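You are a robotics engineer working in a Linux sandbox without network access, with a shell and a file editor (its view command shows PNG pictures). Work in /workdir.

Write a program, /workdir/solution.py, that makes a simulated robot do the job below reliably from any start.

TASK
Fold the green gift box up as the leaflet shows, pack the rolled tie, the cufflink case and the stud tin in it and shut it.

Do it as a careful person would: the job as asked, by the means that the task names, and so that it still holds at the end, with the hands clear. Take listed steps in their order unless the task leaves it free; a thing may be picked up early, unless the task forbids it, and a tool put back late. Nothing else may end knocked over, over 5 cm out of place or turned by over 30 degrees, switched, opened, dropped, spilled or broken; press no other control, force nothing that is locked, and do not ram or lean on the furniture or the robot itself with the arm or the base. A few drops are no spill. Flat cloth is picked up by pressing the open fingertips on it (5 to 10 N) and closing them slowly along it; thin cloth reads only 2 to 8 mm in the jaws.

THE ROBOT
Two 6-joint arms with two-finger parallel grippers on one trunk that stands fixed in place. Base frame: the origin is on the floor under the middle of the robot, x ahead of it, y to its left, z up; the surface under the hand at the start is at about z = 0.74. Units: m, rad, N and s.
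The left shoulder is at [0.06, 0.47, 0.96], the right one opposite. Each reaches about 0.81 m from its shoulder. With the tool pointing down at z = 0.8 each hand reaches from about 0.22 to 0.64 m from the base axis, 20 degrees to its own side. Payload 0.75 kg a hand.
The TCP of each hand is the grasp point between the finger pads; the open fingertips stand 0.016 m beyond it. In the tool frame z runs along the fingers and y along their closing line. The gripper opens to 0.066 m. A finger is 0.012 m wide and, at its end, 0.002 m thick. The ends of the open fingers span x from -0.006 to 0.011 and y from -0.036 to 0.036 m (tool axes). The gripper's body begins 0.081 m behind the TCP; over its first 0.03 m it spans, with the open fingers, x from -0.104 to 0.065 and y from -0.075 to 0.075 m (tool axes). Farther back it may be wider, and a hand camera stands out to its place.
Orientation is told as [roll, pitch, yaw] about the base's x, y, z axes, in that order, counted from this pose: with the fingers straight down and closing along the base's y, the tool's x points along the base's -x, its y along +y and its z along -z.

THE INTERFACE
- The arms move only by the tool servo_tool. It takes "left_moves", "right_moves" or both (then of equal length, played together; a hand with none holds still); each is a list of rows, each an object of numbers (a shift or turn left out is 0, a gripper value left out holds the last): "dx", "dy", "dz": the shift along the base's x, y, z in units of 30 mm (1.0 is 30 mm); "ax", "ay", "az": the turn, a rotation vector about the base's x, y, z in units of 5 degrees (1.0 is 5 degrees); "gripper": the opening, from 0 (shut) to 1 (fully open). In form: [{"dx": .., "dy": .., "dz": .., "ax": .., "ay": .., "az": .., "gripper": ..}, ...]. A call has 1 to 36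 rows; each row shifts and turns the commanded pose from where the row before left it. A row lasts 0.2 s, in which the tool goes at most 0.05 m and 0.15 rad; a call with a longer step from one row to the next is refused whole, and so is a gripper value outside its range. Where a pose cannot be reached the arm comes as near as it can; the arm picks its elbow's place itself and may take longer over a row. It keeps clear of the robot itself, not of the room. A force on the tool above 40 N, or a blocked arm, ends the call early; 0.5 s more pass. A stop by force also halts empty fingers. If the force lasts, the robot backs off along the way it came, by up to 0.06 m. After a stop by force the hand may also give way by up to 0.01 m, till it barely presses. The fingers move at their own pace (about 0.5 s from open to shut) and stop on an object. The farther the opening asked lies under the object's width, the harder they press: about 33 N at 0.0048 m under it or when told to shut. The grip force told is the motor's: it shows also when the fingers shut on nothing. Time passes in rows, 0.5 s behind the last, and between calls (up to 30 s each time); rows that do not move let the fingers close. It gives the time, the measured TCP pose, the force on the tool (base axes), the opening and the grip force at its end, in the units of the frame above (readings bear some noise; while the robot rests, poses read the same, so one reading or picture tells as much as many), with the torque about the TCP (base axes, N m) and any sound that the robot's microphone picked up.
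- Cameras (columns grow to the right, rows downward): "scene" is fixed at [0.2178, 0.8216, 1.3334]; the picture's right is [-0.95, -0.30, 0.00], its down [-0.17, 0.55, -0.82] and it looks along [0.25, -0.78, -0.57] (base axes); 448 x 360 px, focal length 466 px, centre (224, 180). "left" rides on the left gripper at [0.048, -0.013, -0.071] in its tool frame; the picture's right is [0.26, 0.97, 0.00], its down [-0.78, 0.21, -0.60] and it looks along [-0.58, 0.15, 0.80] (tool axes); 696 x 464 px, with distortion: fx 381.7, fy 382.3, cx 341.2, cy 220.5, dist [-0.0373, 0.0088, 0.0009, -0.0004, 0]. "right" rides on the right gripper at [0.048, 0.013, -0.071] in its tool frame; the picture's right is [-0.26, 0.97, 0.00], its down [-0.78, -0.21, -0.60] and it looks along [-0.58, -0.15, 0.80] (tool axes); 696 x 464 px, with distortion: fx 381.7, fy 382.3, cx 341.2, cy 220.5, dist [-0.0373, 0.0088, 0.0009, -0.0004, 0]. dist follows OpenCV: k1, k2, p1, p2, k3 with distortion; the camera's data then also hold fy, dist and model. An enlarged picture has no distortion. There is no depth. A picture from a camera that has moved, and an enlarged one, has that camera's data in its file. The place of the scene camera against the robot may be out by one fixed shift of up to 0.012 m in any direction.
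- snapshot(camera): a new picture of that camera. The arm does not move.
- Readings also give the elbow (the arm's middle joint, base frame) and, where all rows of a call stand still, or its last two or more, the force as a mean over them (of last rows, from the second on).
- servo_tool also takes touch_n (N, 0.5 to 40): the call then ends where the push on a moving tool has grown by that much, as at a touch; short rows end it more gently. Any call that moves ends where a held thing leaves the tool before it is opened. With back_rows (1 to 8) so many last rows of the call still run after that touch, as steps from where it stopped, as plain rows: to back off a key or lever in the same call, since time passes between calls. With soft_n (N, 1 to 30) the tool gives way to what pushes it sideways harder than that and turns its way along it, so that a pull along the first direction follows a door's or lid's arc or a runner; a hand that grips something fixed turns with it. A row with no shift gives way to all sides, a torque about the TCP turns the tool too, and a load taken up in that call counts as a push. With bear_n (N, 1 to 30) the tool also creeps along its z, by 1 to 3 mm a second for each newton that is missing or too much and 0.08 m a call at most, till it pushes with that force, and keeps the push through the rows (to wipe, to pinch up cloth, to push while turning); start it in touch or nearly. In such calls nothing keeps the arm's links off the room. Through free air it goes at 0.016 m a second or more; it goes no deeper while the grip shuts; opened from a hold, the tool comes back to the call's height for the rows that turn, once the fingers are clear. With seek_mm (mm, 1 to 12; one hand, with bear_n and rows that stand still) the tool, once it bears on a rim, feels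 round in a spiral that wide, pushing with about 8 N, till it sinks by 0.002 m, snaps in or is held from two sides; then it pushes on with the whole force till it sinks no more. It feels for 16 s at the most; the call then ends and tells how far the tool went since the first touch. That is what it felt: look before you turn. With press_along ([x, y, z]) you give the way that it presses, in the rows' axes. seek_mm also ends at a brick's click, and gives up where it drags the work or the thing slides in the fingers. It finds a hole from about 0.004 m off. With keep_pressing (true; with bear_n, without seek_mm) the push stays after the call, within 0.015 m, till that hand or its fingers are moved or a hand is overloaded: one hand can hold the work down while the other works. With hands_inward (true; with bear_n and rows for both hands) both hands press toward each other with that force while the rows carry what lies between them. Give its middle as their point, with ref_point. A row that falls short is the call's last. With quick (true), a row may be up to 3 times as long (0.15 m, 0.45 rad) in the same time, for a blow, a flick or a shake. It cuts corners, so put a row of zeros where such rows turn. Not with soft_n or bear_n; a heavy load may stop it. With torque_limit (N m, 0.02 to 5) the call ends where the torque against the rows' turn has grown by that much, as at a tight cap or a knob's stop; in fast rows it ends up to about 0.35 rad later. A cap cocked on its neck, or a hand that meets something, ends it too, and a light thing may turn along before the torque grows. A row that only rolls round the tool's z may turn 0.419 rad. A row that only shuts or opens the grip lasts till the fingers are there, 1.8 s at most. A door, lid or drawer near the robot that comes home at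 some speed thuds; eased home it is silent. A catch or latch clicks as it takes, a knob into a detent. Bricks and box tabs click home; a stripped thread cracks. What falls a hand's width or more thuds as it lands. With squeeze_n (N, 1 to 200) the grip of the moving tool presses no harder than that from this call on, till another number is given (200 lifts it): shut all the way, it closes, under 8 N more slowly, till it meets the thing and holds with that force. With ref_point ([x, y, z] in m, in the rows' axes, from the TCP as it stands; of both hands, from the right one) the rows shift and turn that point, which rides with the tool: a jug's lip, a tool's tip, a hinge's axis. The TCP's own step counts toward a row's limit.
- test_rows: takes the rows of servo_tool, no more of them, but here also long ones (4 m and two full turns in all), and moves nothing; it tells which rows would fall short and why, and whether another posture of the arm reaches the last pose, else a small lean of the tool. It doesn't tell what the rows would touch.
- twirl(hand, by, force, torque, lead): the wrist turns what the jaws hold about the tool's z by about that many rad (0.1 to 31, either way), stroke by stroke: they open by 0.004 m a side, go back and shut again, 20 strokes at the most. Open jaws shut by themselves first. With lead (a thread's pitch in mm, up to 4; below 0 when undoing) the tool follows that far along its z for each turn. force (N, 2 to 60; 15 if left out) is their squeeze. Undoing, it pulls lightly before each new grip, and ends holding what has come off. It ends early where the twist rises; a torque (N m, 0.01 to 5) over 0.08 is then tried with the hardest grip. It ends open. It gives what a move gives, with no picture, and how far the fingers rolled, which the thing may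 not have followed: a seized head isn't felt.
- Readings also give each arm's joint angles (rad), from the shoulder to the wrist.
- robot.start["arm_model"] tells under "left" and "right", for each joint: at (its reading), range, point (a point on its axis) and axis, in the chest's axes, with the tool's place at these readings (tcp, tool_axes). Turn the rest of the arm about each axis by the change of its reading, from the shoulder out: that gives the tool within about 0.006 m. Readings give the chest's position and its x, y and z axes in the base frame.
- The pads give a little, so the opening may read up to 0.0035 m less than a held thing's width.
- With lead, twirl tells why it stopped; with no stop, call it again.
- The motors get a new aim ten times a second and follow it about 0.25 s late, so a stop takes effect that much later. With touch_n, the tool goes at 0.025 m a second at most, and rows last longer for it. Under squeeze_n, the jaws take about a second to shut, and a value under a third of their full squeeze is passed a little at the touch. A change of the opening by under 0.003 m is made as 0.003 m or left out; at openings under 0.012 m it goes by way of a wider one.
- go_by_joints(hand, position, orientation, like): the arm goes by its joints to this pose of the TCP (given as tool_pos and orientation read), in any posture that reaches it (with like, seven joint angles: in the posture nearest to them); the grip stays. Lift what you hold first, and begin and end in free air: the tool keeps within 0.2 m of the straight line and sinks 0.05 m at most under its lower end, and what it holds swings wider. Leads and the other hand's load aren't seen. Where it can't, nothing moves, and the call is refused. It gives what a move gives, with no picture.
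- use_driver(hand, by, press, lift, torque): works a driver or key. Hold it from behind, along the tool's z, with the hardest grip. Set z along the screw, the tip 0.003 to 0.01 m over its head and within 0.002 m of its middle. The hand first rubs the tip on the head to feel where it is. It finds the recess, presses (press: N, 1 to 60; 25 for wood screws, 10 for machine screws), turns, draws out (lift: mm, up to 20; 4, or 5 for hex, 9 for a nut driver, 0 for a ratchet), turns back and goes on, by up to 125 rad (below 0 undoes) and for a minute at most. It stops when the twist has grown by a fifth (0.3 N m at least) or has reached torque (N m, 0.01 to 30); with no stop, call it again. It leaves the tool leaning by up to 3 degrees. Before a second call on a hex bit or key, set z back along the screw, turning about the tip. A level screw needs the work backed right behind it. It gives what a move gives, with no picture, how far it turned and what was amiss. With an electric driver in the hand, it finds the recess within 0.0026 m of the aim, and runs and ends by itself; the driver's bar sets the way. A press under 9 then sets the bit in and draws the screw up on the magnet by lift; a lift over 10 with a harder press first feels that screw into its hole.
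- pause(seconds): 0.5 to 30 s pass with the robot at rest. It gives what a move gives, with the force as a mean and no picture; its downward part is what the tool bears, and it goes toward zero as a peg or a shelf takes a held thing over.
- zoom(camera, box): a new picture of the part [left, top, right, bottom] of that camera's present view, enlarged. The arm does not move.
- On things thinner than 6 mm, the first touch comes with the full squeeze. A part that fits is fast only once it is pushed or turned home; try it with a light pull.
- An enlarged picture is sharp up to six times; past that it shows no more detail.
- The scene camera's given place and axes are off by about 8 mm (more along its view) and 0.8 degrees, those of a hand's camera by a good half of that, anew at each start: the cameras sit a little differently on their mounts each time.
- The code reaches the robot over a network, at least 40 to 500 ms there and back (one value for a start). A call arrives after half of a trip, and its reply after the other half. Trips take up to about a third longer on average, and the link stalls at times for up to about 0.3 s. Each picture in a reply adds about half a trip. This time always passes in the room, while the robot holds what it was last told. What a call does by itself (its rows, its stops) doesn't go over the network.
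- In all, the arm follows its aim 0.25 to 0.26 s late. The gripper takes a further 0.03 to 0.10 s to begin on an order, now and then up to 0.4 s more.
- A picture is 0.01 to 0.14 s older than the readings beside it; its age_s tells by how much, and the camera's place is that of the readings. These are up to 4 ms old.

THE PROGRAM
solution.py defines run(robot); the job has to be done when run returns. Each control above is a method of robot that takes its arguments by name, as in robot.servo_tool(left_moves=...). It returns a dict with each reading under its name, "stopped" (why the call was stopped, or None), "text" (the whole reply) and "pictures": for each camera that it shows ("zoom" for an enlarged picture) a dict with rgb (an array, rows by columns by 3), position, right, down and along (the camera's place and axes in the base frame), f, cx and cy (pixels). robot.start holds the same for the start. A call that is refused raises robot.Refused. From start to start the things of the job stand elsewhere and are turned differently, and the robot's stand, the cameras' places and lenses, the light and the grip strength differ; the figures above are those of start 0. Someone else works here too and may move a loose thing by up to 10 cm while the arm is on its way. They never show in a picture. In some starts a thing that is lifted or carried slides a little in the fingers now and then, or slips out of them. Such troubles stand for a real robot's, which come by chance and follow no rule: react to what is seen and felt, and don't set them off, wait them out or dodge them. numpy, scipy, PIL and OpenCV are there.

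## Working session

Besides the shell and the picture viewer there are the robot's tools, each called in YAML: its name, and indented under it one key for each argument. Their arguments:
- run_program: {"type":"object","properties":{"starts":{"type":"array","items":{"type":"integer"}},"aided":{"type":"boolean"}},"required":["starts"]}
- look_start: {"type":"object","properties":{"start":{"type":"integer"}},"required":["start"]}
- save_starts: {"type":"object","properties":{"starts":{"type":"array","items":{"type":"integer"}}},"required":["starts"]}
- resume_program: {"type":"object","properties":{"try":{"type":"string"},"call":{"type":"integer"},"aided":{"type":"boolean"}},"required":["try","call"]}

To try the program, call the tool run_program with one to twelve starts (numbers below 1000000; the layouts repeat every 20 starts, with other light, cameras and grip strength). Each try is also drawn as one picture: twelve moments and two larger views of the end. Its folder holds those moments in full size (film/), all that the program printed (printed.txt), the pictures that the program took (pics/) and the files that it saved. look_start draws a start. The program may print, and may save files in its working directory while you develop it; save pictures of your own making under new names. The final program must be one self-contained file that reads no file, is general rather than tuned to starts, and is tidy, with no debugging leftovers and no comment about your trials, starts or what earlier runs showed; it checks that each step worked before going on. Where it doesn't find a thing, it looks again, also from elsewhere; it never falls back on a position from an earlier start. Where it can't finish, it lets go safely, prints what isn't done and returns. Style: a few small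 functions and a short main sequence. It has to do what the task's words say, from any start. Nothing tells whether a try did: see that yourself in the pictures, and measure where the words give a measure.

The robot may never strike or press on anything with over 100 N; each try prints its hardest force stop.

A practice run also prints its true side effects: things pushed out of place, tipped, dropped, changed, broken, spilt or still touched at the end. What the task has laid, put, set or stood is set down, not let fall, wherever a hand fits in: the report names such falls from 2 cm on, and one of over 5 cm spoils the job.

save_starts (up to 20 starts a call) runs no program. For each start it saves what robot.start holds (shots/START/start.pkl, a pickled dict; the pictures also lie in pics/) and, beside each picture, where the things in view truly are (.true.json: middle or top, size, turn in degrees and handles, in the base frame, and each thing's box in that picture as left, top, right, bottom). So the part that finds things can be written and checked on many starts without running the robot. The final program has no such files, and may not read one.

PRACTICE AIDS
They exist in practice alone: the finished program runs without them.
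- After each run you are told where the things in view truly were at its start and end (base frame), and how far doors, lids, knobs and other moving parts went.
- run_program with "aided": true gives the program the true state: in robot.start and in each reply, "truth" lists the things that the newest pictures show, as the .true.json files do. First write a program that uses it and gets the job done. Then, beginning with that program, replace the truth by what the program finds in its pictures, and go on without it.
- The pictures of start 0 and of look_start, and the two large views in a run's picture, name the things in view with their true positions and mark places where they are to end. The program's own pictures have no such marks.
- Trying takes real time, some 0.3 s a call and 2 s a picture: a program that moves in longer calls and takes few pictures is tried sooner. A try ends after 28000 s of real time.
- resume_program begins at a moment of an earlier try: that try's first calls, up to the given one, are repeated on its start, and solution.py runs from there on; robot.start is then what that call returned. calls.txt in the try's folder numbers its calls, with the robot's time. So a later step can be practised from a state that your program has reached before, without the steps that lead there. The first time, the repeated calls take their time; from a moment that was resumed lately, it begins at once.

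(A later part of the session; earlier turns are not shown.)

```bash
cd /workdir; cat dev/motion.py; cat dev/xp.py
```

```text
import numpy as np
from scipy.spatial.transform import Rotation as Rot

LIVE = [0, 1, 3, 4, 5, 6]
TRAIL = np.radians([0.2, 1.0, 0.5, 0.3, 0.28, 0.28])
STIFFNESS = np.array([158.0, 200.0, 320.0, 63.0, 110.0, 30.0])
DOWN = np.diag([-1.0, 1.0, -1.0])
UP = np.array([0.0, 0.0, 1.0])
TABLE = 740.0
OPEN = 66.0
TIP = 16.0


class Trouble(Exception):
    pass


def turn(vector):
    x, y, z = vector
    angle = (x * x + y * y + z * z) ** 0.5 + 1e-12
    K = np.array([[0, -z, y], [z, 0, -x], [-y, x, 0]]) / angle
    return np.eye(3) + np.sin(angle) * K + (1 - np.cos(angle)) * K @ K


def turn_of(R):
    return Rot.from_matrix(R).as_rotvec()


class Arm:
    def __init__(self, side, start):
        model, chest = start['arm_model'][side], np.array(start['chest position'])
        self.side = side
        self.home, self.range = np.array(model['at'])[LIVE], np.array(model['range'])[LIVE]
        self.points = (np.array(model['point'])[LIVE] + chest) * 1000
        self.axes = np.array(model['axis'])[LIVE] / np.linalg.norm(np.array(model['axis'])[LIVE], axis=1)[:, None]
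        self.tool = Rot.from_matrix(np.array(model['tool_axes']).T).as_matrix(), (np.array(model['tcp']) + chest) * 1000
        self.offset = np.zeros(6)
        self.read(start)
        self.grip = OPEN
        self.let_be()

    def let_be(self):
        self.goal, self.aim, self.sense, self.load = self.q, self.q, np.zeros(6), np.zeros(6)

    def chain(self, q):
        R, t, points, axes = np.eye(3), np.zeros(3), [], []
        for point, axis, angle in zip(self.points, self.axes, q - self.home):
            points.append(R @ point + t)
            axes.append(R @ axis)
            Q = turn(axis * angle)
            R, t = R @ Q, t + R @ (point - Q @ point)
        return R @ self.tool[0], R @ self.tool[1] + t, np.array(points), np.array(axes)

    def inverse(self, R, p, q):
        for _ in range(40):
            Rq, pq, points, axes = self.chain(q)
            miss = np.r_[(p - pq) / 200, turn_of(R @ Rq.T)]
            if np.abs(miss).max() < 1e-4:
                break
            J = np.c_[np.cross(axes, pq - points) / 200, axes].T
            step = np.linalg.solve(J.T @ J + 1e-4 * np.eye(6), J.T @ miss)
            q = np.clip(q + step / max(1, np.abs(step).max() / 0.4), *self.range.T)
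        return q, np.abs(miss).max() < 1e-3

    def read(self, reply):
        R = Rot.from_euler('xyz', reply[self.side + '_orientation']).as_matrix() @ DOWN
        self.q = self.inverse(R, 1000 * np.array(reply[self.side + '_tool_pos']), np.array(reply[self.side + '_joint angles'])[LIVE])[0]
        self.width = 1000 * reply[self.side + '_gripper_width']
        self.force = np.array(reply[self.side + '_wrist_force'])

    def pose(self, q=None):
        return self.chain((self.q if q is None else q) + self.offset)[:2]

    def solve(self, R, p, seed=None):
        q, reached = self.inverse(R, p, (self.q if seed is None else seed) + self.offset)
        return q - self.offset if reached else None


class Rig:
    def __init__(self, robot):
        self.robot = robot
        self.left, self.right = self.arms = [Arm(side, robot.start) for side in ('left', 'right')]
        self.reply = robot.start

    def play(self, arm, joints, grips, loads=None, **options):
        """Runs through joint waypoints, leading each joint by what its load and its friction take."""
        rows, before, last = [], arm.q, arm.chain(arm.aim)[:2]
        turned = arm.goal + arm.load
        for arm.goal, arm.grip, arm.load in zip(joints, grips, np.zeros_like(joints) if loads is None else loads):
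            q = arm.goal + arm.load
            moved = np.abs(q - turned) > 0.002
            arm.sense, turned = np.where(moved, np.sign(q - turned), arm.sense), np.where(moved, q, turned)
            arm.aim = q + TRAIL * arm.sense
            R, p = arm.chain(arm.aim)[:2]
            step = np.r_[(p - last[1]) / 30, np.degrees(turn_of(R @ last[0].T)) / 5]
            parts = int(max(np.linalg.norm(step[:3]) / 1.6, np.linalg.norm(step[3:]) / 1.65)) + 1
            rows += [dict(zip(('dx', 'dy', 'dz', 'ax', 'ay', 'az', 'gripper'), map(float, (*step / parts, np.clip(arm.grip / OPEN, 0, 1)))))] * parts
            last = R, p
        for i in range(0, len(rows), 36):
            self.reply = self.robot.servo_tool(**{arm.side + '_moves': rows[i:i + 36]}, **options)
            for each in self.arms:
                each.read(self.reply)
            if self.reply['stopped']:
                for each in self.arms:
                    each.let_be()
                return False
        if not arm.load.any():
            arm.aim = np.where((arm.q - before) * arm.sense > 0.006, arm.q + TRAIL * arm.sense, arm.aim)
            arm.goal = arm.aim - TRAIL * arm.sense
        return True

    def follow(self, arm, path, pace=8.0, push=None, at=(0, 0, TIP), **options):
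        """Moves the tool along straight lines through (R, p, opening) waypoints, pace mm a row,
        bearing with the force push (N) on the point at of the tool."""
        joints, grips, loads = [arm.goal], [arm.grip], [arm.load]
        for R, p, grip in path:
            (R0, p0), grip0, load0 = arm.pose(joints[-1]), grips[-1], loads[-1]
            end = arm.solve(R, p, joints[-1])
            if end is None:
                raise Trouble('a pose is out of reach')
            _, _, points, axes = arm.chain(end + arm.offset)
            load = np.zeros(6) if push is None else np.cross(axes, p + R @ at - points) @ push / 1000 / STIFFNESS
            spin = turn_of(R @ R0.T)
            n = int(max(max(np.linalg.norm(p - p0), 100 * np.linalg.norm(spin), abs(grip - grip0) / 2) / pace, np.abs(load - load0).max() / 0.01)) + 1
            for k in np.arange(1, n + 1) / n:
                joints.append(arm.inverse(turn(spin * k) @ R0, p0 + (p - p0) * k, joints[-1] + arm.offset)[0] - arm.offset)
                grips.append(grip0 + (grip - grip0) * k)
                loads.append(load0 + (load - load0) * k)
        return self.play(arm, joints[1:], grips[1:], loads[1:], **options)

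    def clasp(self, arm, grip, rows=4, **options):
        return self.play(arm, [arm.goal] * rows, [grip] * rows, [arm.load] * rows, **options)

    def ease(self, arm):
        """Leaves a push to the joints' friction, so that the motors bear only the push itself."""
        arm.sense = np.zeros(6)
        return self.clasp(arm, arm.grip, rows=1)

    def swing(self, arm, q, grip=None):
        """Moves by the joints through free air."""
        n = int(np.abs(q - arm.goal).max() / 0.07) + 1
        return self.play(arm, np.linspace(arm.goal, q, n + 1)[1:], [arm.grip if grip is None else grip] * n)
"""helpers for physics experiments (aided, start 18)"""
import sys, pickle; sys.path.insert(0,'/workdir/dev')
from motion import *
from lib0 import truth, tr
np.set_printoptions(precision=1, suppress=True, linewidth=170)
LOG=[]
class X(Rig):
    def __init__(s, robot):
        robot.start.setdefault('arm_model', pickle.load(open('/workdir/shots/18/start.pkl','rb'))['arm_model'])
        super().__init__(robot)
        s.left.offset=np.radians([-0.1,-0.1,0.21,0.4,-0.26,1.21]); s.right.offset=np.radians([1.17,0.17,-0.09,-2.98,-0.3,-1.72])
        s.sc=pickle.load(open('/workdir/shots/18/start.pkl','rb'))['pictures']['scene']
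        s.frame()
    def frame(s):
        b=truth(s.reply)['box']; s.B=turn(UP*np.radians(b['yaw'])); s.o=np.array([b['centre'][0]*1000,b['centre'][1]*1000,740])
    def W(s,*p): return s.o+s.B@np.array(p,float)
    def tips(s,arm):
        R,p=arm.pose(); return [s.B.T@(p+R@[0,k*arm.width/2,TIP]-s.o) for k in (-1,1)]
    def say(s,arm,tag):
        print(tag,*s.tips(arm),'w %.1f g %.0f'%(arm.width,s.reply[arm.side+'_grip_force']),'F',s.B.T@arm.force,s.reply['stopped'] or '','|',tr(s.reply), ' '.join(l for l in s.reply['text'].split('\n') if 'ound' in l or 'click' in l))
    def snap(s,cam,tag='',at=None,w=40):
        if at is None: r=s.robot.snapshot(camera=cam); pic=r['pictures'][cam]
        else:
            p=s.sc; d=at/1000-p['position']; c=np.array([p['cx']+p['f']*d@p['right']/(d@p['along']),p['cy']+p['f']*d@p['down']/(d@p['along'])])
            x0=int(np.clip(c[0]-w*1.245,0,448-2.49*w)); y0=int(np.clip(c[1]-w,0,360-2*w)); r=s.robot.zoom(camera=cam,box=[x0,y0,int(x0+2.49*w),y0+2*w]); pic=r['pictures']['zoom']
        s.reply['truth']=r.get('truth'); LOG.append(dict(cam=cam,pic=pic,tag=tag,truth=r.get('truth'),q={a.side:a.q for a in s.arms},w={a.side:a.width for a in s.arms}))
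    def dump(s): pickle.dump(LOG,open('log.pkl','wb'))
def tool(closing, pointing=-UP):
    z=np.array(pointing,float); z/=np.linalg.norm(z); y=np.array(closing,float); y-=z*(y@z); y/=np.linalg.norm(y); return np.c_[np.cross(y,z),y,z]
def zoom(s,cam,box,tag=''):
    r=s.robot.zoom(camera=cam,box=box); s.reply['truth']=r.get('truth'); LOG.append(dict(cam=cam,pic=r['pictures']['zoom'],tag=tag))
X.zoom=zoom
import builtins
OUT=open('out.txt','w')
def print(*a): builtins.print(*a,file=OUT,flush=True)
KNOWN={}
def ang(s,name):
    KNOWN.update({k:t['now'] for k,t in truth(s.reply).items() if 'now' in t}); return KNOWN.get(name,0.)
X.ang=ang
from card import PANELS, NAMES, panel_frames
TRUE={'side-':'left side','side+':'right side','fear-':'left front ear','fear+':'right front ear','bear-':'left back ear','bear+':'right back ear','front':'front wall','top':'wall top','inner':'inner wall','back':'back wall','lid':'lid','wing-':'left lid wing','wing+':'right lid wing','flap':'lid flap'}
def angles(s,**over):
    A={n:s.ang(TRUE[n]) if n in TRUE else 0. for n in NAMES}; A.update({k.replace('P','+').replace('M','-'):v for k,v in over.items()}); return A
def spot(s,name,p,A):
    R,t=panel_frames([A[n] for n in NAMES])[name]; return s.o+s.B@(R@np.array(p,float)+t), s.B@R
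def best(s,arm,R,p):
    """nearest posture for R or its half turn"""
    out=[]
    for F in (np.eye(3),np.diag([-1.,-1,1])):
        for d in (0,3,-3):
            seed=arm.q.copy(); seed[5]=np.clip(seed[5]+d,-3,3); q=arm.solve(R@F,p,seed)
            if q is not None: out.append((np.abs(q-arm.q).max(),R@F,q))
    return min(out,key=lambda t:t[0])[1:]
def goto(s,arm,R,p,grip):
    for d in (0,3,-3):
        seed=arm.q.copy(); seed[5]=np.clip(seed[5]+d,-3,3); q=arm.solve(R,p,seed)
        if q is not None: return s.swing(arm,q,grip)
    raise Trouble('reach %s'%p)
def hold(s,h,uv,closing,lean_to,lean,N=20,w=66,z=3):
    Rh=tool(closing,-UP*np.cos(np.radians(lean))-lean_to*np.sin(np.radians(lean))); z+=5.5*np.sin(np.radians(lean))
    HP=lambda dz:(Rh,s.W(*uv,z+dz)-Rh@[0,0,TIP],w)
    s.goto(h,*HP(70)); s.follow(h,[HP(5)]); s.follow(h,[HP(0)],pace=3,push=-UP*N); s.say(h,'hold'); s.ease(h); s.say(h,'eased')
def rise(s,arm,dz=70,grip=None):
    R,p=arm.pose(); g=arm.grip if grip is None else grip; s.follow(arm,[(R,p,arm.grip)],pace=3); s.follow(arm,[(R,p+UP*dz,g)],pace=10)
def lift(s,a,name,uv,out,L,strokes,flip=1,lean=0,Fy=9,extra=7,verbose=False):
    H=s.W(*uv,0); axis=np.cross(out,UP)
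    R=turn(out*np.radians(lean))@turn(axis*np.radians(-3))@tool(out*flip); f=np.sign(R[:,1]@out); at=(0,33*f,TIP)
    P=lambda a_,z:(R,H+out*a_+UP*z-R@at,66)
    s.goto(a,*P(L+7,70))
    for ths in strokes:
        rest=s.ang(TRUE[name]); gap=0.8*L*np.sin(np.radians(rest))
        s.follow(a,[P(L+7,3)]); s.follow(a,[P(L+5,0)],pace=2,push=-UP*3,at=at)
        s.follow(a,[P(L,0)],pace=2,push=-UP*2-out*12,at=at)
        for th in ths:
            t=np.radians(th); F=min(Fy,Fy/21*(th-rest)); tang=-out*np.sin(t)+UP*np.cos(t)
            S=min(14,F/np.sin(t)) if th>30 else 14
            push=-out*S+UP*(1.2*F-S*np.sin(t))/np.cos(t) if th<55 else tang*(F*0.6+np.interp(th,[130,150],[0,extra]))
            below=np.interp(th,[30,90],[gap,9])
            A=L*np.cos(t)+1.5*np.sin(t) if th<=90 else (L-9)*np.cos(t)+1.5
            s.follow(a,[P(A,L*np.sin(t)-below if th<=90 else (L-9)*np.sin(t)+1.5-1.5*np.cos(t))],pace=3,push=push,at=at)
            if verbose: s.say(a,f'arc {th}')
        s.say(a,f'end {th}')
        if th<90: s.follow(a,[P(L+8,L*np.sin(t)-below-4)],pace=5)
        else: s.follow(a,[P(-0.6*L,L*0.9),P(0,L+8),P(15,L+15)],pace=6)
        s.say(a,'back')
X.angles,X.spot,X.best,X.goto,X.hold,X.rise,X.lift=angles,spot,best,goto,hold,rise,lift

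def play(s,*a,**k):
    ok=Rig.play(s,*a,**k)
    if not ok and not k.get('touch_n'): s.say(a[0],'STOP'); s.dump(); raise Trouble(s.reply['stopped'])
    return ok
X.play=play

def ear(s,a,name,R,to=165,verbose=False):
    sg=1 if name[-1]=='+' else -1; vv=-116 if name[0]=='f' else 111; A=s.angles()
    def E(al,z=0):
        p,Q=s.spot(name,(sg*137.5,vv,0),{**A,name:al}); n=-Q[:,2]*[1,1,0]; n/=np.linalg.norm(n)
        return R,p+n*8+UP*(z-18+TIP),0
    s.goto(a,*E(-20,50)); s.follow(a,[E(-20)])
    s.follow(a,[E(x) for x in np.linspace(-20,to,14)[1:]],pace=6); s.say(a,f'ear {name}')
    s.follow(a,[E(to-25,12),E(to-40,50)],pace=6); s.say(a,'   off')
X.ear=ear
def shove(r,h,vc,side,along,N=18,mu=0.7,lean=20,gain=1.0,w=66):
    """press at (0,vc), move it by side (along u) and along (v), turning about the natural pivot"""
    r.frame(); u,v,_=r.B.T; sg=1 if h is r.left else -1
    psi=-side*(vc-65)/((vc-65)**2+167**2)*gain
    r.hold(h,(0,vc),u,v*sg,lean,N=N,w=w)
    R0,p0=h.pose(h.goal); c=r.W(0,vc,0); d=u*side+v*along; way=d/np.linalg.norm(d)
    o0,y0=r.o,np.arctan2(u[1],u[0])
    for k in (0,1):
        Q=turn(UP*psi*k); r.follow(h,[(Q@R0,c+d*k+Q@(p0-c),w)],pace=8,push=-UP*N+way*mu*N)
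    r.say(h,'dragged'); r.follow(h,[(Q@R0,c+d*k+Q@(p0-c),w)],pace=6,push=-UP*N); r.rise(h,50); r.frame()
    print('  asked',d[:2],np.degrees(psi).round(1),'got',(r.W(0,vc,0)-c)[:2],np.degrees(np.arctan2(r.B[1,0],r.B[0,0])-y0).round(1))
X.shove=shove
```

```bash
cd /workdir; cat dev/fold.py; cat dev/fold3.py
```

```text
"""aided physics development of the whole job, second edition"""
from xp import *
import clear
U,V=np.eye(3)[:2]
def unit(a): a=np.array(a,float); return a/np.linalg.norm(a)
def leaning(way,deg): return turn(np.cross(UP,unit(way))*np.radians(deg))
def rad(d): return np.radians(d)
TRACE=[]
class Job(X):
    def dump(s): X.dump(s); pickle.dump(TRACE,open('trace.pkl','wb'))
    near={}; skip=()
    def play(s,arm,joints,grips,*a,**k):
        A=s.angles(); other=s.other(arm)
        for q,g in list(zip(joints,grips))[::-3]:
            for key,(d,what) in clear.report({arm.side:(*arm.pose(q),g),other.side:(*other.pose(),other.width)},s.o,s.B,A,s.skip).items():
                if d<s.near.get(key,(20,))[0]: s.near[key]=(d,what)
        ok=Rig.play(s,arm,joints,grips,*a,**k); ok or s.say(arm,'STOP'); TRACE.append((arm.side,arm.q,arm.aim.copy(),arm.force,np.array(s.reply[arm.side+'_torque']),arm.load,arm.sense)); s.calls+=(len(joints)-1)//36+1; return ok
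    calls=0
    def note(s,tag):
        print(f'== {tag} t={s.reply["time"]}',tr(s.reply),'|',' '.join(f'{k} {d:.0f} {w};' for k,(d,w) in s.near.items())); s.near={}; s.skip=()
    def other(s,arm): return s.left if arm is s.right else s.right
    def look(s): s.frame()
    def home(s,arm):
        sg=1 if arm is s.left else -1; s.reach(arm,DOWN,np.array([300,sg*300,1000.]),arm.grip)
    def reach(s,arm,R,p,grip,high=130):
        R0,p0=arm.pose(arm.goal)
        if p0[2]<TABLE+high-10: s.follow(arm,[(R0,np.r_[p0[:2],TABLE+high],arm.grip)],pace=20)
        s.goto(arm,R,np.r_[p[:2],max(TABLE+high,p[2])],grip)
        if p[2]<TABLE+high: s.follow(arm,[(R,p,grip)],pace=15)
    def pin(s,arm,uv,N=20,lean=25,z=3,way=None,shove=0):
        c=s.W(*uv,z+1.5); to=(arm.points[1]-c)*[1,1,0] if way is None else way
        R=leaning(to,lean)@tool(np.cross(UP,-to)); p=c-R@[0,0,TIP]
        s.reach(arm,R,p+UP*8,0); s.follow(arm,[(R,p,0)],pace=3,push=-UP*N,squeeze_n=10)
        if np.any(shove): s.follow(arm,[(R,p,0)],pace=3,push=-UP*N+shove)
        s.ease(arm)
    def unpin(s,arm):
        R,p=arm.pose(); s.follow(arm,[(R,p,arm.grip)],pace=3); s.follow(arm,[(R,p+UP*30,arm.grip)],pace=10)
    def bring(s,x,y,yaw,ends=(-105,230),middle=55):
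        for _ in range(7):
            s.look(); B=turn(UP*rad(yaw)); err=lambda vc:s.B.T@(np.array([x,y,TABLE])+B@[0,vc,0]-s.W(0,vc,0))
            front,lid,mid=err(ends[0]),err(ends[1]),err(middle)
            twist=abs(front[0]-lid[0])
            if twist<18 and abs(err(0)[0])<5 and abs(err(0)[1])<12: return s.note('brought')
            vc=middle if twist<max(18,0.5*np.linalg.norm(mid)) else ends[0] if abs(front[0])>abs(lid[0]) else ends[1]
            d=s.B@err(vc)*1.07; c=s.W(0,vc,0); arm=s.left if c[1]+d[1]/2>0 else s.right; s.home(s.other(arm))
            psi=-err(vc)[0]*(vc-65)/((vc-65)**2+167**2)*0.8
            to=(arm.points[1]-c)*[1,1,0]; sg=np.sign(to@s.B[:,1]); R=leaning(s.B[:,1]*sg,15)@tool(s.B[:,0]*sg); p=c+UP*4.5-R@[0,0,TIP]; Q=turn(UP*psi)
            s.reach(arm,R,p+UP*8,66); push=-UP*18+unit(d)*12
            s.follow(arm,[(R,p,66)],pace=3,push=-UP*18); s.follow(arm,[(R,p,66),(Q@R,c+d+Q@(p-c),66)],pace=8,push=push); s.unpin(arm); s.note(f'dragged {vc} {d[:2]}')
    def ear(s,name,to=165,pin=None,lean=25):
        s.look(); sg=1 if name[-1]=='+' else -1; front=name[0]=='f'; vv=-116 if front else 111; A=s.angles(); a=s.right if front else s.left; e=-1 if front else 1
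        R=tool(s.B[:,1])
        def E(al,z=0):
            p,Q=s.spot(name,(sg*137.5,vv,0),{**A,name:al}); n=unit(-Q[:,2]*[1,1,0])
            return R,p+n*8+UP*(z-18+TIP),0
        s.reach(a,*E(A[name]-20,0))
        if pin: s.pin(s.other(a),pin,lean=lean)
        s.follow(a,[E(x) for x in np.linspace(A[name]-20,to,14)[1:]],pace=6); s.say(a,f'ear {name}')
        s.follow(a,[E(to-25,12),E(to-40,50)],pace=6); s.note(name)
    def edge(s,name,along,facing):
        s.look(); _,pt,way,_=PANELS[name]; out=s.B@[*way,0]; H=s.W(*(np.array(pt)+np.abs(way[::-1])*along),0)
        R0=tool(out); R0=R0 if R0[:,0]@facing<0 else tool(-out)
        return out,H,np.cross(out,UP),R0,np.sign(R0[:,1]@out)
    def nick(s,a,name,along,L,facing,N=15,f0=5,f=13,roll=21,dphi=0,verbose=False):
        out,H,axis,R0,g=s.edge(name,along,facing)
        def P(phi,w,edge,dz=0,grip=None):
            R=turn(axis*rad(phi+dphi))@R0; z=max(3,-w*np.sin(rad(phi)))
            return R,H+out*(edge-w)+UP*(z+dz)-R@[0,-g*w/2,TIP],w if grip is None else grip
        say=lambda t:s.say(a,t) if verbose else 0
        s.reach(a,*P(-5,66,L+6,8))
        s.follow(a,[P(-5,66,L+6)],pace=3,push=-UP*8,at=(0,g*33,TIP)); say('down')
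        s.follow(a,[P(-5,66,L-4)],pace=2,push=-UP*8-out*8,at=(0,g*33,TIP)); say('dragged')
        s.follow(a,[P(0,64,L-8,grip=0)],pace=1.2,push=-UP*N-out*N*0.55,at=(0,-g*31,TIP),squeeze_n=f0) if not setattr(a,'grip',0) else 0; say('landed'); w=a.width
        s.follow(a,[P(0,w,L-9,grip=0)],pace=30,push=-UP*N-out*N*0.55,at=(0,-g*31,TIP),squeeze_n=f); say('firm')
        for phi in ((7,14,roll) if verbose else (roll,)):
            s.follow(a,[P(phi,w,L-9-phi/5,grip=0)],pace=3,push=-UP*N-out*N*0.55,at=(0,-g*31,TIP)); say('rolled')
        top=s.ang(TRUE[name]); w2=a.width
        s.follow(a,[P(4,w,L-13,grip=0)],pace=6,push=-UP*8,at=(0,-g*31,TIP),squeeze_n=5); s.follow(a,[P(4,w,L-13,grip=66)],pace=40); s.follow(a,[P(4,w,L-13,30,grip=66)],pace=10); 
        print('NICK',name,dict(N=N,f0=f0,f=f,dphi=dphi),'w %.1f %.1f'%(w,w2),'top',top,'rest',s.ang(TRUE[name]),tr(s.reply)[:34])
    def sweep(s,a,name,along,L,to,facing,pin,lean=25,extra=7,N=17,S=12,verbose=False):
        out,H,axis,R0,g=s.edge(name,along,facing); R=turn(axis*rad(-3))@R0; at=(0,33*g,TIP); T=lambda a_,z:(R,H+out*a_+UP*z-R@at,66)
        rest=s.ang(TRUE[name]); gap=L*np.sin(rad(rest)); e=L*np.cos(rad(rest)); z0=max(0,gap-12)
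        s.reach(a,*T(e+8,z0+8)); s.pin(s.other(a),pin,lean=lean,N=N); s.say(s.other(a),'pin')
        s.follow(a,[T(e+6,z0)],pace=2,push=-UP*3*(z0==0),at=at)
        s.follow(a,[T(e,z0)],pace=2,push=-UP*2*(z0==0)-out*(S-2),at=at)
        for th in [t for t in (20,30,40,50,60,75,90,105,120,135,150,165) if rest+5<t<to-5]+[to]:
            t=rad(th); tang=-out*np.sin(t)+UP*np.cos(t)
            push=-out*np.interp(th,[35,75],[S,S/2])+UP*np.interp(th,[30,60],[3,0]) if th<=90 else tang*np.interp(th,[130,150],[S/2,S/2+extra])
            below=np.interp(th,[30,90],[gap-z0,9])
            s.follow(a,[T(L*np.cos(t)+1.5*np.sin(t),L*np.sin(t)-below) if th<=90 else T((L-9)*np.cos(t)+1.5*np.sin(t),(L-9)*np.sin(t)+1.5-1.5*np.cos(t))],pace=4,push=push,at=at)
            if th in (30,90,to) or verbose: s.say(a,f'arc {th}')
        s.follow(a,[T(L*np.cos(rad(min(to,135)))+3,L*0.8),T(-0.3*L,L+8),T(10,L+15)] if to>100 else [T(25,L-5),T(35,L+10)],pace=7); s.unpin(s.other(a)); s.note(name)
    def crease(s,a,name,along,L,to,facing,pin,pose,want,**k):
        for _ in range(4):
            rest=s.ang(TRUE[name])
            if rest>want: return
            s.bring(*pose); s.home(s.other(a))
            if rest<3.5: s.nick(a,name,along,L,facing,f=15)
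            if s.ang(TRUE[name])>=3.5: s.sweep(a,name,along,L,to,facing,pin,**k)
    def pry(s,a,name,along,L,facing,pin,N=17,f=11,S=16,top=32,lean=25,verbose=False):
        out,H,axis,R0,g=s.edge(name,along,facing); R=turn(axis*rad(-4))@R0; at=(0,33*g,TIP); T=lambda a_,z,grip=66:(R,H+out*a_+UP*z-R@at,grip)
        say=lambda t:s.say(a,t) if verbose else 0
        s.reach(a,*T(L+6,8)); s.pin(s.other(a),pin,lean=lean,N=N,shove=out*6); s.say(s.other(a),'pin') if verbose else 0
        s.follow(a,[T(L+6,0)],pace=2,push=-UP*6,at=at); say('down')
        s.follow(a,[T(L,0)],pace=2,push=-UP*6-out*S,at=at); say('pushed')
        s.clasp(a,0,rows=3,squeeze_n=f); say('squeezed'); w=a.width; res=[]
        E=lambda th:T(L*np.cos(rad(th)),L*np.sin(rad(th)),0)
        for th in ((8,16,24,top) if verbose else (top,)):
            s.follow(a,[E(t) for t in np.linspace(s.ang(TRUE[name]) if verbose else 0,th,4)[1:]],pace=2.5,push=UP*2-out*S,at=at); say('lift')
        print('PRY',name,dict(N=N,f=f,S=S),'w %.1f %.1f'%(w,a.width),'top',s.ang(TRUE[name]),'F',a.force,s.other(a).force,tr(s.reply)[:34])
        s.follow(a,[E(top)[:2]+(a.width,)],pace=50); s.follow(a,[T(L+8,L*0.4,66)],pace=10); s.unpin(a); s.unpin(s.other(a)); s.note('rest')
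"""aided physics development of the whole job, third edition"""
from fold import *
import fold
class Job(fold.Job):
    def pin(s,arm,uv,N=17,lean=25,z=3,shove=0):
        c=s.W(*uv,z+1.5); sg=1 if arm is s.left else -1
        R=leaning(s.B[:,1]*sg,lean)@tool(s.B[:,0]*sg); p=c-R@[0,0,TIP]
        s.reach(arm,R,p+UP*8,0); s.follow(arm,[(R,p,0)],pace=3,push=-UP*N,squeeze_n=10)
        if np.any(shove): s.follow(arm,[(R,p,0)],pace=3,push=-UP*N+shove)
        s.ease(arm)
    def pry(s,a,name,along,L,facing,pin,S=15,f=9.5,top=30,lean=25,verbose=False):
        out,H,axis,R0,g=s.edge(name,along,facing); R=turn(axis*rad(-4))@R0; at=(0,33*g,TIP); T=lambda a_,z,grip=66:(R,H+out*a_+UP*z-R@at,grip)
        say=lambda t,a=a:s.say(a,t) if verbose else 0
        s.reach(a,*T(L+6,8)); s.follow(a,[T(L+6,0)],pace=2,push=-UP*10,at=at); s.ease(a); say('down')
        s.pin(s.other(a),pin,lean=lean,shove=out*S*0.55); say('pin',s.other(a))
        s.follow(a,[T(L,0)],pace=2,push=-UP*13-out*S,at=at); say('pushed')
        s.clasp(a,0,rows=3,squeeze_n=f); w=a.width; say('squeezed')
        E=lambda th:T(L*np.cos(rad(th)),L*np.sin(rad(th)),0)
        for ths in ([[t] for t in np.linspace(0,top,7)[1:]] if verbose else [np.linspace(0,top,4)[1:]]):
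            s.follow(a,[E(t) for t in ths],pace=2.5,push=UP*2-out*S,at=at); say('lift')
        print('PRY',name,'w %.1f %.1f'%(w,a.width),'F',a.force,s.other(a).force,tr(s.reply))
        s.follow(a,[E(top)[:2]+(a.width,)],pace=50); s.follow(a,[T(L+8,L*0.4,66)],pace=10); s.unpin(a); s.unpin(s.other(a)); s.note('pried')
    def crease(s,a,name,L,facing,pose,first,second,to,**k):
        for i in range(4):
            if s.ang(TRUE[name])>10: break
            s.bring(*pose); s.home(s.other(a)); s.pry(a,name,first[0],L,facing,first[1],**k)
        s.sweep(a,name,second[0],L,to,facing,second[1])
    def sweep(s,a,name,along,L,to,facing,pin,lean=25,extra=7,S=9,verbose=False):
        out,H,axis,R0,g=s.edge(name,along,facing); R=turn(axis*rad(-3))@R0; at=(0,33*g,TIP); T=lambda a_,z:(R,H+out*a_+UP*z-R@at,66)
        rest=s.ang(TRUE[name]); gap=L*np.sin(rad(rest)); e=L*np.cos(rad(rest)); z0=max(0,gap-12)
        s.reach(a,*T(e+10,z0+8)); s.pin(s.other(a),pin,lean=lean)
        s.follow(a,[T(e+8,z0)],pace=3); s.follow(a,[T(e,z0)],pace=3,push=-out*S,at=at)
        for th in [t for t in (20,30,40,50,60,75,90,105,120,135,150,165) if rest+5<t<to-5]+[to]:
            t=rad(th); tang=-out*np.sin(t)+UP*np.cos(t)
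            push=-out*np.interp(th,[45,75],[S,S*0.6])+UP*np.interp(th,[30,60],[3,0]) if th<=90 else tang*np.interp(th,[130,150],[S*0.6,S*0.6+extra])
            below=np.interp(th,[45,90],[gap-z0,9])
            s.follow(a,[T(L*np.cos(t)+1.5*np.sin(t),L*np.sin(t)-below) if th<=90 else T((L-9)*np.cos(t)+1.5*np.sin(t),(L-9)*np.sin(t)+1.5-1.5*np.cos(t))],pace=4,push=push,at=at)
            if th in (90,to) or verbose: s.say(a,f'arc {th}')
        s.follow(a,[T(L*np.cos(rad(min(to,135)))+3,L*0.8),T(-0.3*L,L+8),T(10,L+15)] if to>100 else [T(0.5*L,L*0.8),T(L*0.9,L*0.7),T(L*0.9,L*1.2)],pace=7); s.unpin(s.other(a)); s.note(name)
    def ear(s,name,to=158,verbose=False):
        s.look(); sg=1 if name[-1]=='+' else -1; e=-1 if name[0]=='f' else 1; a=s.right if e<0 else s.left
        def E(al,flip,off=0,z=31,grip=5):
            d=s.B@[-sg*np.sin(rad(al)),e*np.cos(rad(al)),0]; R=tool(np.cross(UP,d)*flip)
            return R,s.W(sg*(91.5+off),e*78.3,z+TIP)+d*36,grip
        def cost(flip):
            for seed in (0,3,-3):
                q=a.q.copy(); q[5]=np.clip(q[5]+seed,-3,3); qs=[]
                for al in np.linspace(0,to,9):
                    q=a.solve(*E(al,flip)[:2],q)
                    if q is None: break
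                    qs.append(q)
                else: return max(abs(q[5]) for q in qs)
            return 99
        flip=min((1,-1),key=cost); print('flip',flip,cost(1),cost(-1))
        s.reach(a,*E(0,flip,14,31,62)); s.follow(a,[E(0,flip,0,31,5)],pace=6); s.say(a,'gripped') if verbose else 0
        s.follow(a,[E(x,flip) for x in np.linspace(0,to,12)[1:]],pace=12); s.say(a,f'ear {name}')
        s.follow(a,[E(110,flip),E(80,flip,grip=24),E(80,flip,z=65,grip=24)],pace=12); s.note(name)
    def roll(s,verbose=True):
        s.look(); a=s.right; u,v,_=s.B.T; R=tool(v); g=np.sign(R[:,1]@v)
        T=lambda vv,z,w=46:(R,s.W(0,vv-w/2,z+TIP),w)
        rest=s.ang('front wall'); E=lambda th:T(-81.5-101.7*np.cos(rad(th))-8,101.7*np.sin(rad(th))-13)
        R_,p,w=E(rest); s.reach(a,R_,p-v*12,w); s.pin(s.left,(0,40))
        s.follow(a,[E(t) for t in np.linspace(rest,90,4)],pace=6,push=v*2); s.say(a,'upright')
        for b in (15,30,45,60,75,90):
            t=rad(b); F=np.interp(b,[15,30,90],[8,11,6]); s.follow(a,[T(-81.5+39*np.sin(t)-3*np.cos(t),51.2+39*np.cos(t))],pace=4,push=F*(v*np.cos(t)-UP*np.sin(t))); s.say(a,f'over {b}')
            if b in (45,90): s.snap('scene','',s.W(0,-70,40),45)
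        for c in (15,30,45,60,75,90):
            t=rad(c); vv=-74.7+32*np.cos(t)+1.5*np.sin(t); s.follow(a,[T(vv,49.7-32*np.sin(t)+1.5*np.cos(t),max(9,vv+85))],pace=4,push=-UP*np.interp(c,[15,30,75],[10,10,0])); s.say(a,f'down {c}')
            if c in (45,90): s.snap('scene','',s.W(0,-70,40),45)
        s.clasp(a,0,squeeze_n=20); s.say(a,'squeezed')
        s.clasp(a,30); s.unpin(a); s.unpin(s.left); s.note('rolled')
```

```bash
cd /workdir; cat dev/fold5.py; cat dev/fold6.py; cat runs/063_start18/solution.py
```

```text
"""aided physics development, fifth edition"""
from fold4 import *
import fold4
e2=lambda t:np.array([-np.cos(rad(t)),np.sin(rad(t))])
def linkage(al,wt,iw,d,Mf=0,Mt=0):
    h0=np.array([-81.5,1.5]); h1=h0+48.2*e2(al); h2=h1+6.8*e2(al+wt); P=h2+d*e2(al+wt+iw)+1.5*e2(al+wt+iw-90)
    arm=lambda h:np.array([P[1]-h[1],h[0]-P[0]])/1000
    return P,np.linalg.solve([arm(h0),arm(h1 if wt<95 else h2)],[Mf,Mt]) if Mt else np.zeros(2)
class Job(fold4.Job):
    def strip(s,S=12,verbose=False):
        a=s.right; out,H,axis,R0,g=s.edge('front',0,U); L=101.7; u,v,_=s.B.T
        def T(vv,z,phi=-3,w=66):
            R=turn(axis*rad(phi))@R0; return R,s.W(0,vv,z)-R@(0,w/2*g,TIP),w
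        at=(0,33*g,TIP); E=lambda th,below=0,**k:T(-81.5-L*np.cos(rad(th))-1.5*np.sin(rad(th)),L*np.sin(rad(th))-below,**k)
        s.reach(a,*T(-190,8)); s.follow(a,[T(-190,0)],pace=2,push=-UP*8,at=at); s.ease(a); s.pin(s.left,(0,60),lean=35)
        for th in (19,45):
            s.follow(a,[T(-190,0)],pace=6,push=-UP*8,at=at); s.follow(a,[E(0)],pace=2,push=-UP*9+v*S,at=at); s.say(a,'pushed')
            s.follow(a,[E(t) for t in np.linspace(0,th,5)[1:]],pace=4,push=v*S+UP*2,at=at); s.say(a,f'{th}')
            if th<30: s.follow(a,[T(-192,22)],pace=8); s.say(a,'back')
        if s.ang('front wall')<15: s.unpin(a); s.unpin(s.left); return False
        s.follow(a,[E(60,3,phi=-7),E(75,7,phi=-11),E(95,10,phi=-15)],pace=5,push=v*3,at=at); s.say(a,'top')
        s.follow(a,[E(60,8,phi=-25),T(-175,75,-32)],pace=9); s.say(a,'released'); return True
    def wrench(s):
        a=s.right; out,H,axis,R0,g=s.edge('front',0,U)
        def G(al,ab,w=5,depth=0):
            R=turn(axis*rad(ab-90))@R0; P=np.array([-81.5,1.5])+48.2*e2(al)+(4+depth)*e2(ab); return R,s.W(0,*P)-R@(0,0,TIP),w
        s.follow(a,[G(46,56,60,40),G(46,56,50),G(46,56)],pace=7); s.say(a,'straddled')
        for al,ab in ((22,85),(12,104)):
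            s.follow(a,[G(al,ab)],pace=6,push=-UP*6); s.say(a,f'wrench {al} {ab}')
        s.snap('scene','',s.W(0,-70,40),35)
        s.follow(a,[G(22,70),G(24,66,30),G(24,66,40,60)],pace=8); s.note('wrenched')
    def tuck(s,steps,d=33,verbose=True,snaps=()):
        s.look(); a=s.right; u,v,_=s.B.T; R=tool(v)
        def state(al,wt,iw,Mf=0,Mt=0):
            P,F=linkage(al,wt,iw,d,Mf,Mt); w=np.clip(P[0]+90,12,60) if wt+iw>100 else 56
            return (R,s.W(0,P[0]-w/2,P[1]+TIP),w),v*F[0]+UP*F[1]
        (R_,p,w),_=state(s.ang('front wall'),s.ang('wall top'),s.ang('inner wall'))
        s.reach(a,R_,p-v*16,w)
        for i,st in enumerate(steps):
            T,F=state(*st); ok=s.follow(a,[T],pace=4,push=F); s.say(a,f'{st} {(s.B.T@(T[1]-s.o)+[0,T[2]/2,-TIP])[1:]} {(s.B.T@F)[1:]}')
            if not ok: break
            if i in snaps: s.snap('scene','',s.W(0,-70,40),35)
        ok and s.clasp(a,0,squeeze_n=8); s.say(a,'squeezed'); s.snap('scene','',s.W(0,-70,40),35)
        s.clasp(a,50,squeeze_n=30); s.say(a,'opened'); s.unpin(a); s.unpin(s.left); s.note('rolled')
"""aided physics development, sixth edition"""
from fold5 import *
import fold5
class Job(fold5.Job):
    def carry(s,x,y,yaw):
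        s.look(); a=s.right; u,v,_=s.B.T; R=tool(v); c=s.W(0,-77.5,34+TIP); s.reach(a,R,c,30); s.clasp(a,0,squeeze_n=10); s.say(a,'gripped')
        B=turn(UP*rad(yaw)); R=tool(B[:,1]); c=np.array([x,y,TABLE])+B@[0,-77.5,34+TIP]
        s.follow(a,[(R,c,0)],pace=10); s.say(a,'moved'); s.clasp(a,30,squeeze_n=30); s.unpin(a); s.look(); s.note('carried')
    def grab(s):
        s.look(); a=s.right; u,v,_=s.B.T; R=leaning(-v,20)@tool(v); R=tool(v); s.reach(a,R,s.W(0,-77.5,34+TIP),30); s.clasp(a,0,squeeze_n=12); s.say(a,'gripped')
    def lid(s,bws,lids,S=5,verbose=True):
        a=s.left; s.look(); u,v,_=s.B.T; axis=np.cross(v,UP); R0=tool(v); R0=R0 if R0[:,0]@U<0 else tool(-v); g=np.sign(R0[:,1]@v); at=(0,33*g,TIP)
        def T(vv,z,phi=-3):
            R=turn(axis*rad(phi))@R0; return R,s.W(0,vv,z)-R@at,66
        e=lambda t:np.array([np.cos(rad(t)),np.sin(rad(t))])
        def E(bw,lid=0,below=4,back=0):
            P=np.array([81.5,1.5])+48*e(bw)+(154.8-back)*e(bw+lid)+1.5*e(bw+lid-90); return T(P[0],max(1,P[1]-below))
        s.reach(a,*T(294,2)); s.follow(a,[T(284,1)],pace=2,push=-v*S,at=at); s.say(a,'pushed')
        for bw in bws:
            s.follow(a,[E(bw,0,below=np.interp(bw,[0,45,90],[0,0,14]))],pace=6,push=-v*S*np.cos(rad(bw))**2+2.5*(UP*np.cos(rad(bw))-v*np.sin(rad(bw))),at=at); s.say(a,f'bw {bw}')
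        s.snap('scene','',s.W(0,80,80),60)
        for l in lids:
            s.follow(a,[E(90,l,0,15)],pace=6,push=2.5*(-UP*np.sin(rad(l))-v*np.cos(rad(l))),at=at); s.say(a,f'lid {l}')
        s.follow(a,[E(90,0,0,15),E(70,0,0,15),E(45,0,0,15)],pace=10); R,p=a.pose(); s.follow(a,[(R,p+v*40,66)]); s.note('lid')
    def plough(s,sg,grip=0):
        a=s.left; s.look(); u,v,_=s.B.T; R=leaning(v,18)@tool(-u)
        P=lambda d,vv,w,z=30:(R,s.W(sg*(91.5-d+w/2),vv,z)-R@[0,0,TIP],w)
        s.reach(a,*P(30,116,50)); s.follow(a,[P(30,95,50),P(24,46,40)],pace=6); s.say(a,'ploughed')
        s.follow(a,[P(12,44,14)],pace=6); s.clasp(a,grip,squeeze_n=15); s.say(a,'pinched')
        s.follow(a,[P(28,50,40),P(28,75,40,85)],pace=10,squeeze_n=30); s.note('ear')
    def hoist(s,angles):
        a=s.left; s.look(); u,v,_=s.B.T; axis=np.cross(v,UP); R0=leaning(v,25)@tool(u); H=s.W(0,81.5,1.5); c=s.W(84,188,24)
        def P(t,w):
            Q=turn(axis*rad(t)); return Q@R0,H+Q@(c-H)-Q@R0@[0,0,TIP],w
        R,p,_=P(0,30); s.reach(a,R,p-R[:,2]*30,30); s.follow(a,[P(0,30)]); s.clasp(a,0,squeeze_n=20); s.say(a,'pinched')
        for t in angles:
            s.follow(a,[P(t,0)],pace=6,push=np.interp(t,[0,15,45],[0,5,3])*(UP*np.cos(rad(t))-v*np.sin(rad(t)))); s.say(a,f'hoist {t}')
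        s.snap('scene','',s.W(0,80,80),60)
        s.follow(a,[P(t/2,0)],pace=8); s.clasp(a,30); R,p=a.pose(); s.follow(a,[(R,p-R[:,2]*50,30)]); s.note('hoisted')
    def shut(s,bws,lids,S=4,bw=90):
        a=s.left; s.look(); u,v,_=s.B.T; axis=np.cross(v,UP); R0=tool(v); R0=R0 if R0[:,0]@U<0 else tool(-v); g=np.sign(R0[:,1]@v); at=(0,33*g,TIP)
        def T(vv,z,phi=-3):
            R=turn(axis*rad(phi))@R0; return R,s.W(0,vv,z)-R@at,66
        e=lambda t:np.array([np.cos(rad(t)),np.sin(rad(t))])
        def E(bw,lid=0,below=4,back=0,out=0,phi=-3):
            P=np.array([81.5,1.5])+48*e(bw)+(154.8-back)*e(bw+lid)+1.5*e(bw+lid-90); return T(P[0]+out,max(1,P[1]-below),phi)
        b0=s.ang('back wall'); s.reach(a,*E(b0,0,8,out=14)); s.follow(a,[E(b0,0,8)],pace=2,push=-v*S,at=at); s.say(a,'pushed')
        for b in bws:
            s.follow(a,[E(b,0,below=np.interp(b,[0,45,90],[8,8,14]))],pace=6,push=-v*S*np.cos(rad(b))**2+2*(UP*np.cos(rad(b))-v*np.sin(rad(b))),at=at); s.say(a,f'bw {b}')
        for l in lids:
            if l==50: s.clasp(s.right,30); s.unpin(s.right); s.home(s.right)
            s.follow(a,[E(bw,l,0,np.interp(l,[0,45],[15,45]),phi=np.interp(l,[0,45],[-3,-15]))],pace=6,push=2.5*(-UP*np.sin(rad(l))-v*np.cos(rad(l))),at=at); s.say(a,f'lid {l}')
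            if l in (30,60,80,90): s.snap('scene','',s.W(0,0,60),50)
    def backstop(s):
        a=s.right; s.look(); u,v,_=s.B.T; R=leaning(-v,35)@tool(-u); P=lambda vv:(R,s.W(0,vv,36)-R@[0,0,TIP],0)
        s.reach(a,*P(-96)); s.follow(a,[P(-87)],pace=3,squeeze_n=10); s.say(a,'backstop')
    def over(s,stations,lean=35,snaps=()):
        a=s.left; u,v,_=s.B.T; R=leaning(v,lean)@tool(-u); e=lambda t:np.array([np.cos(rad(t)),np.sin(rad(t))])
        def E(bw,lid,r=130,off=0):
            t=bw+lid; H=np.array([81.5,1.5])+48*e(bw); corner=H+154.8*e(t)+1.5*e(t-90)
            if t<75: P=corner-25*e(90-lean)+13*e(-lean)
            else: P=H+r*e(t)+(1.5+5.5*abs(np.sin(rad(t-90+lean-90))))*e(t-90)
            return R,s.W(0,P[0]+off,P[1])-R@[0,0,TIP],0
        s.reach(a,*E(s.ang('back wall'),s.ang('lid'),off=14))
        for i,st in enumerate(stations):
            t=st[0]+st[1]; F=2.5*e(t+90); s.follow(a,[E(*st)],pace=6,push=v*F[0]+UP*F[1],squeeze_n=10); s.say(a,f'{st}')
            if i in snaps: s.snap('scene','',s.W(0,-10,60),50)
    def pinv(s,uv,z,lean,N=17):
        a=s.right; s.look(); u,v,_=s.B.T; R=leaning(-v,lean)@tool(v); p=s.W(*uv,z)-R@[0,0,TIP]
        s.reach(a,R,p+UP*8,0); s.follow(a,[(R,p,0)],pace=3,push=-UP*N,squeeze_n=10); s.ease(a); s.say(a,'pinned')

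    def corner(s,bw,lid,lap,off=0,lean=35):
        u,v,_=s.B.T; R=leaning(v,lean)@tool(-u); e=lambda t:np.array([np.cos(rad(t)),np.sin(rad(t))]); t=bw+lid
        P=np.array([81.5,1.5])+48*e(bw)+153.3*e(t)-lap*e(90-lean)+(7+0.36*lap+off)*e(-lean)
        return R,s.W(0,*P)-R@[0,0,TIP],0
    def face(s,bw,lid,r,lean=35):
        u,v,_=s.B.T; R=leaning(v,lean)@tool(-u); e=lambda t:np.array([np.cos(rad(t)),np.sin(rad(t))]); t=bw+lid
        P=np.array([81.5,1.5])+48*e(bw)+r*e(t)+(1.5+5.5*abs(np.cos(rad(t-90+lean))))*e(t-90)
        return R,s.W(0,*P)-R@[0,0,TIP],0
    def lift_lid(s):
        a=s.left; v=s.B[:,1]; bw,lid=s.ang('back wall'),s.ang('lid'); n=lambda t:UP*np.cos(rad(t))-v*np.sin(rad(t))
        R,p,_=s.corner(bw,lid,28); s.reach(a,R,p+v*60,0); s.follow(a,[(R,p+v*10,0)],pace=8); s.follow(a,[s.corner(bw,lid,28,-1)],pace=3,push=-v*2,squeeze_n=10); s.say(a,'touched')
        for k in np.linspace(0,1,6)[1:]:
            b,l=bw+(80-bw)*k,lid+(8-lid)*k; s.follow(a,[s.corner(b,l,28-12*k)],pace=6,push=2*n(b+l)); s.say(a,f'lift {b:.0f} {l:.0f}')
import sys,os; sys.path.insert(0,'/workdir/dev')
from fold6 import *
def run(robot):
    r=Job(robot); L,R=r.left,r.right; R.grip=R.width; L.grip=L.width
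    R.grip=0; r.unpin(R); r.pinv((0,8),3,20,20)
    r.lift_lid(); u,v,_=r.B.T; r.follow(L,[r.corner(60,8,16),r.corner(35,5,10,25)],pace=10); r.note('raised'); r.unpin(R); r.home(R); r.home(L); print('calls',r.calls)
    r.pinv((0,-78.5),51,35,15); u,v,_=r.B.T
    Qr=leaning(-v,30)@tool(v); F=lambda vv,z:(Qr,r.W(0,vv,z)-Qr@[0,0,TIP],0)
    r.lift_lid()
    for st in ((90,10,135),(90,25,118),(90,42,105)): r.follow(L,[r.face(*st)],pace=6); r.say(L,st)
    r.follow(R,[F(-85,60),F(-115,66)],pace=6); r.say(R,'aside')
    for st in ((90,55,100),(89,71,100)): r.follow(L,[r.face(*st)],pace=6); r.say(L,st)
    r.snap('scene','',r.W(0,-30,60),40)
    for p in ((-95,65),(-82,58),(-68,55)): r.follow(R,[F(*p)],pace=3); r.say(R,p)
    r.snap('scene','',r.W(0,-30,60),40)
    r.follow(L,[r.face(87,82,100)],pace=3,push=-UP*3); r.say(L,'80')
    r.follow(R,[F(-95,60),F(-120,110)],pace=6); r.say(R,'away')
    r.follow(L,[r.face(88,92,100)],pace=3,push=-UP*2); r.say(L,'90'); r.snap('scene','',r.W(0,-30,60),40)
    r.follow(L,[r.face(88,80,100)],pace=3); r.say(L,'up'); r.follow(L,[r.face(88,50,100)],pace=5); r.say(L,'up'); r.note('shut'); r.snap('scene','',r.W(0,-30,60),40)
    r.robot.pause(seconds=30); r.snap('scene','',r.W(0,-30,60),40); r.note('later')
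    r.dump()
```

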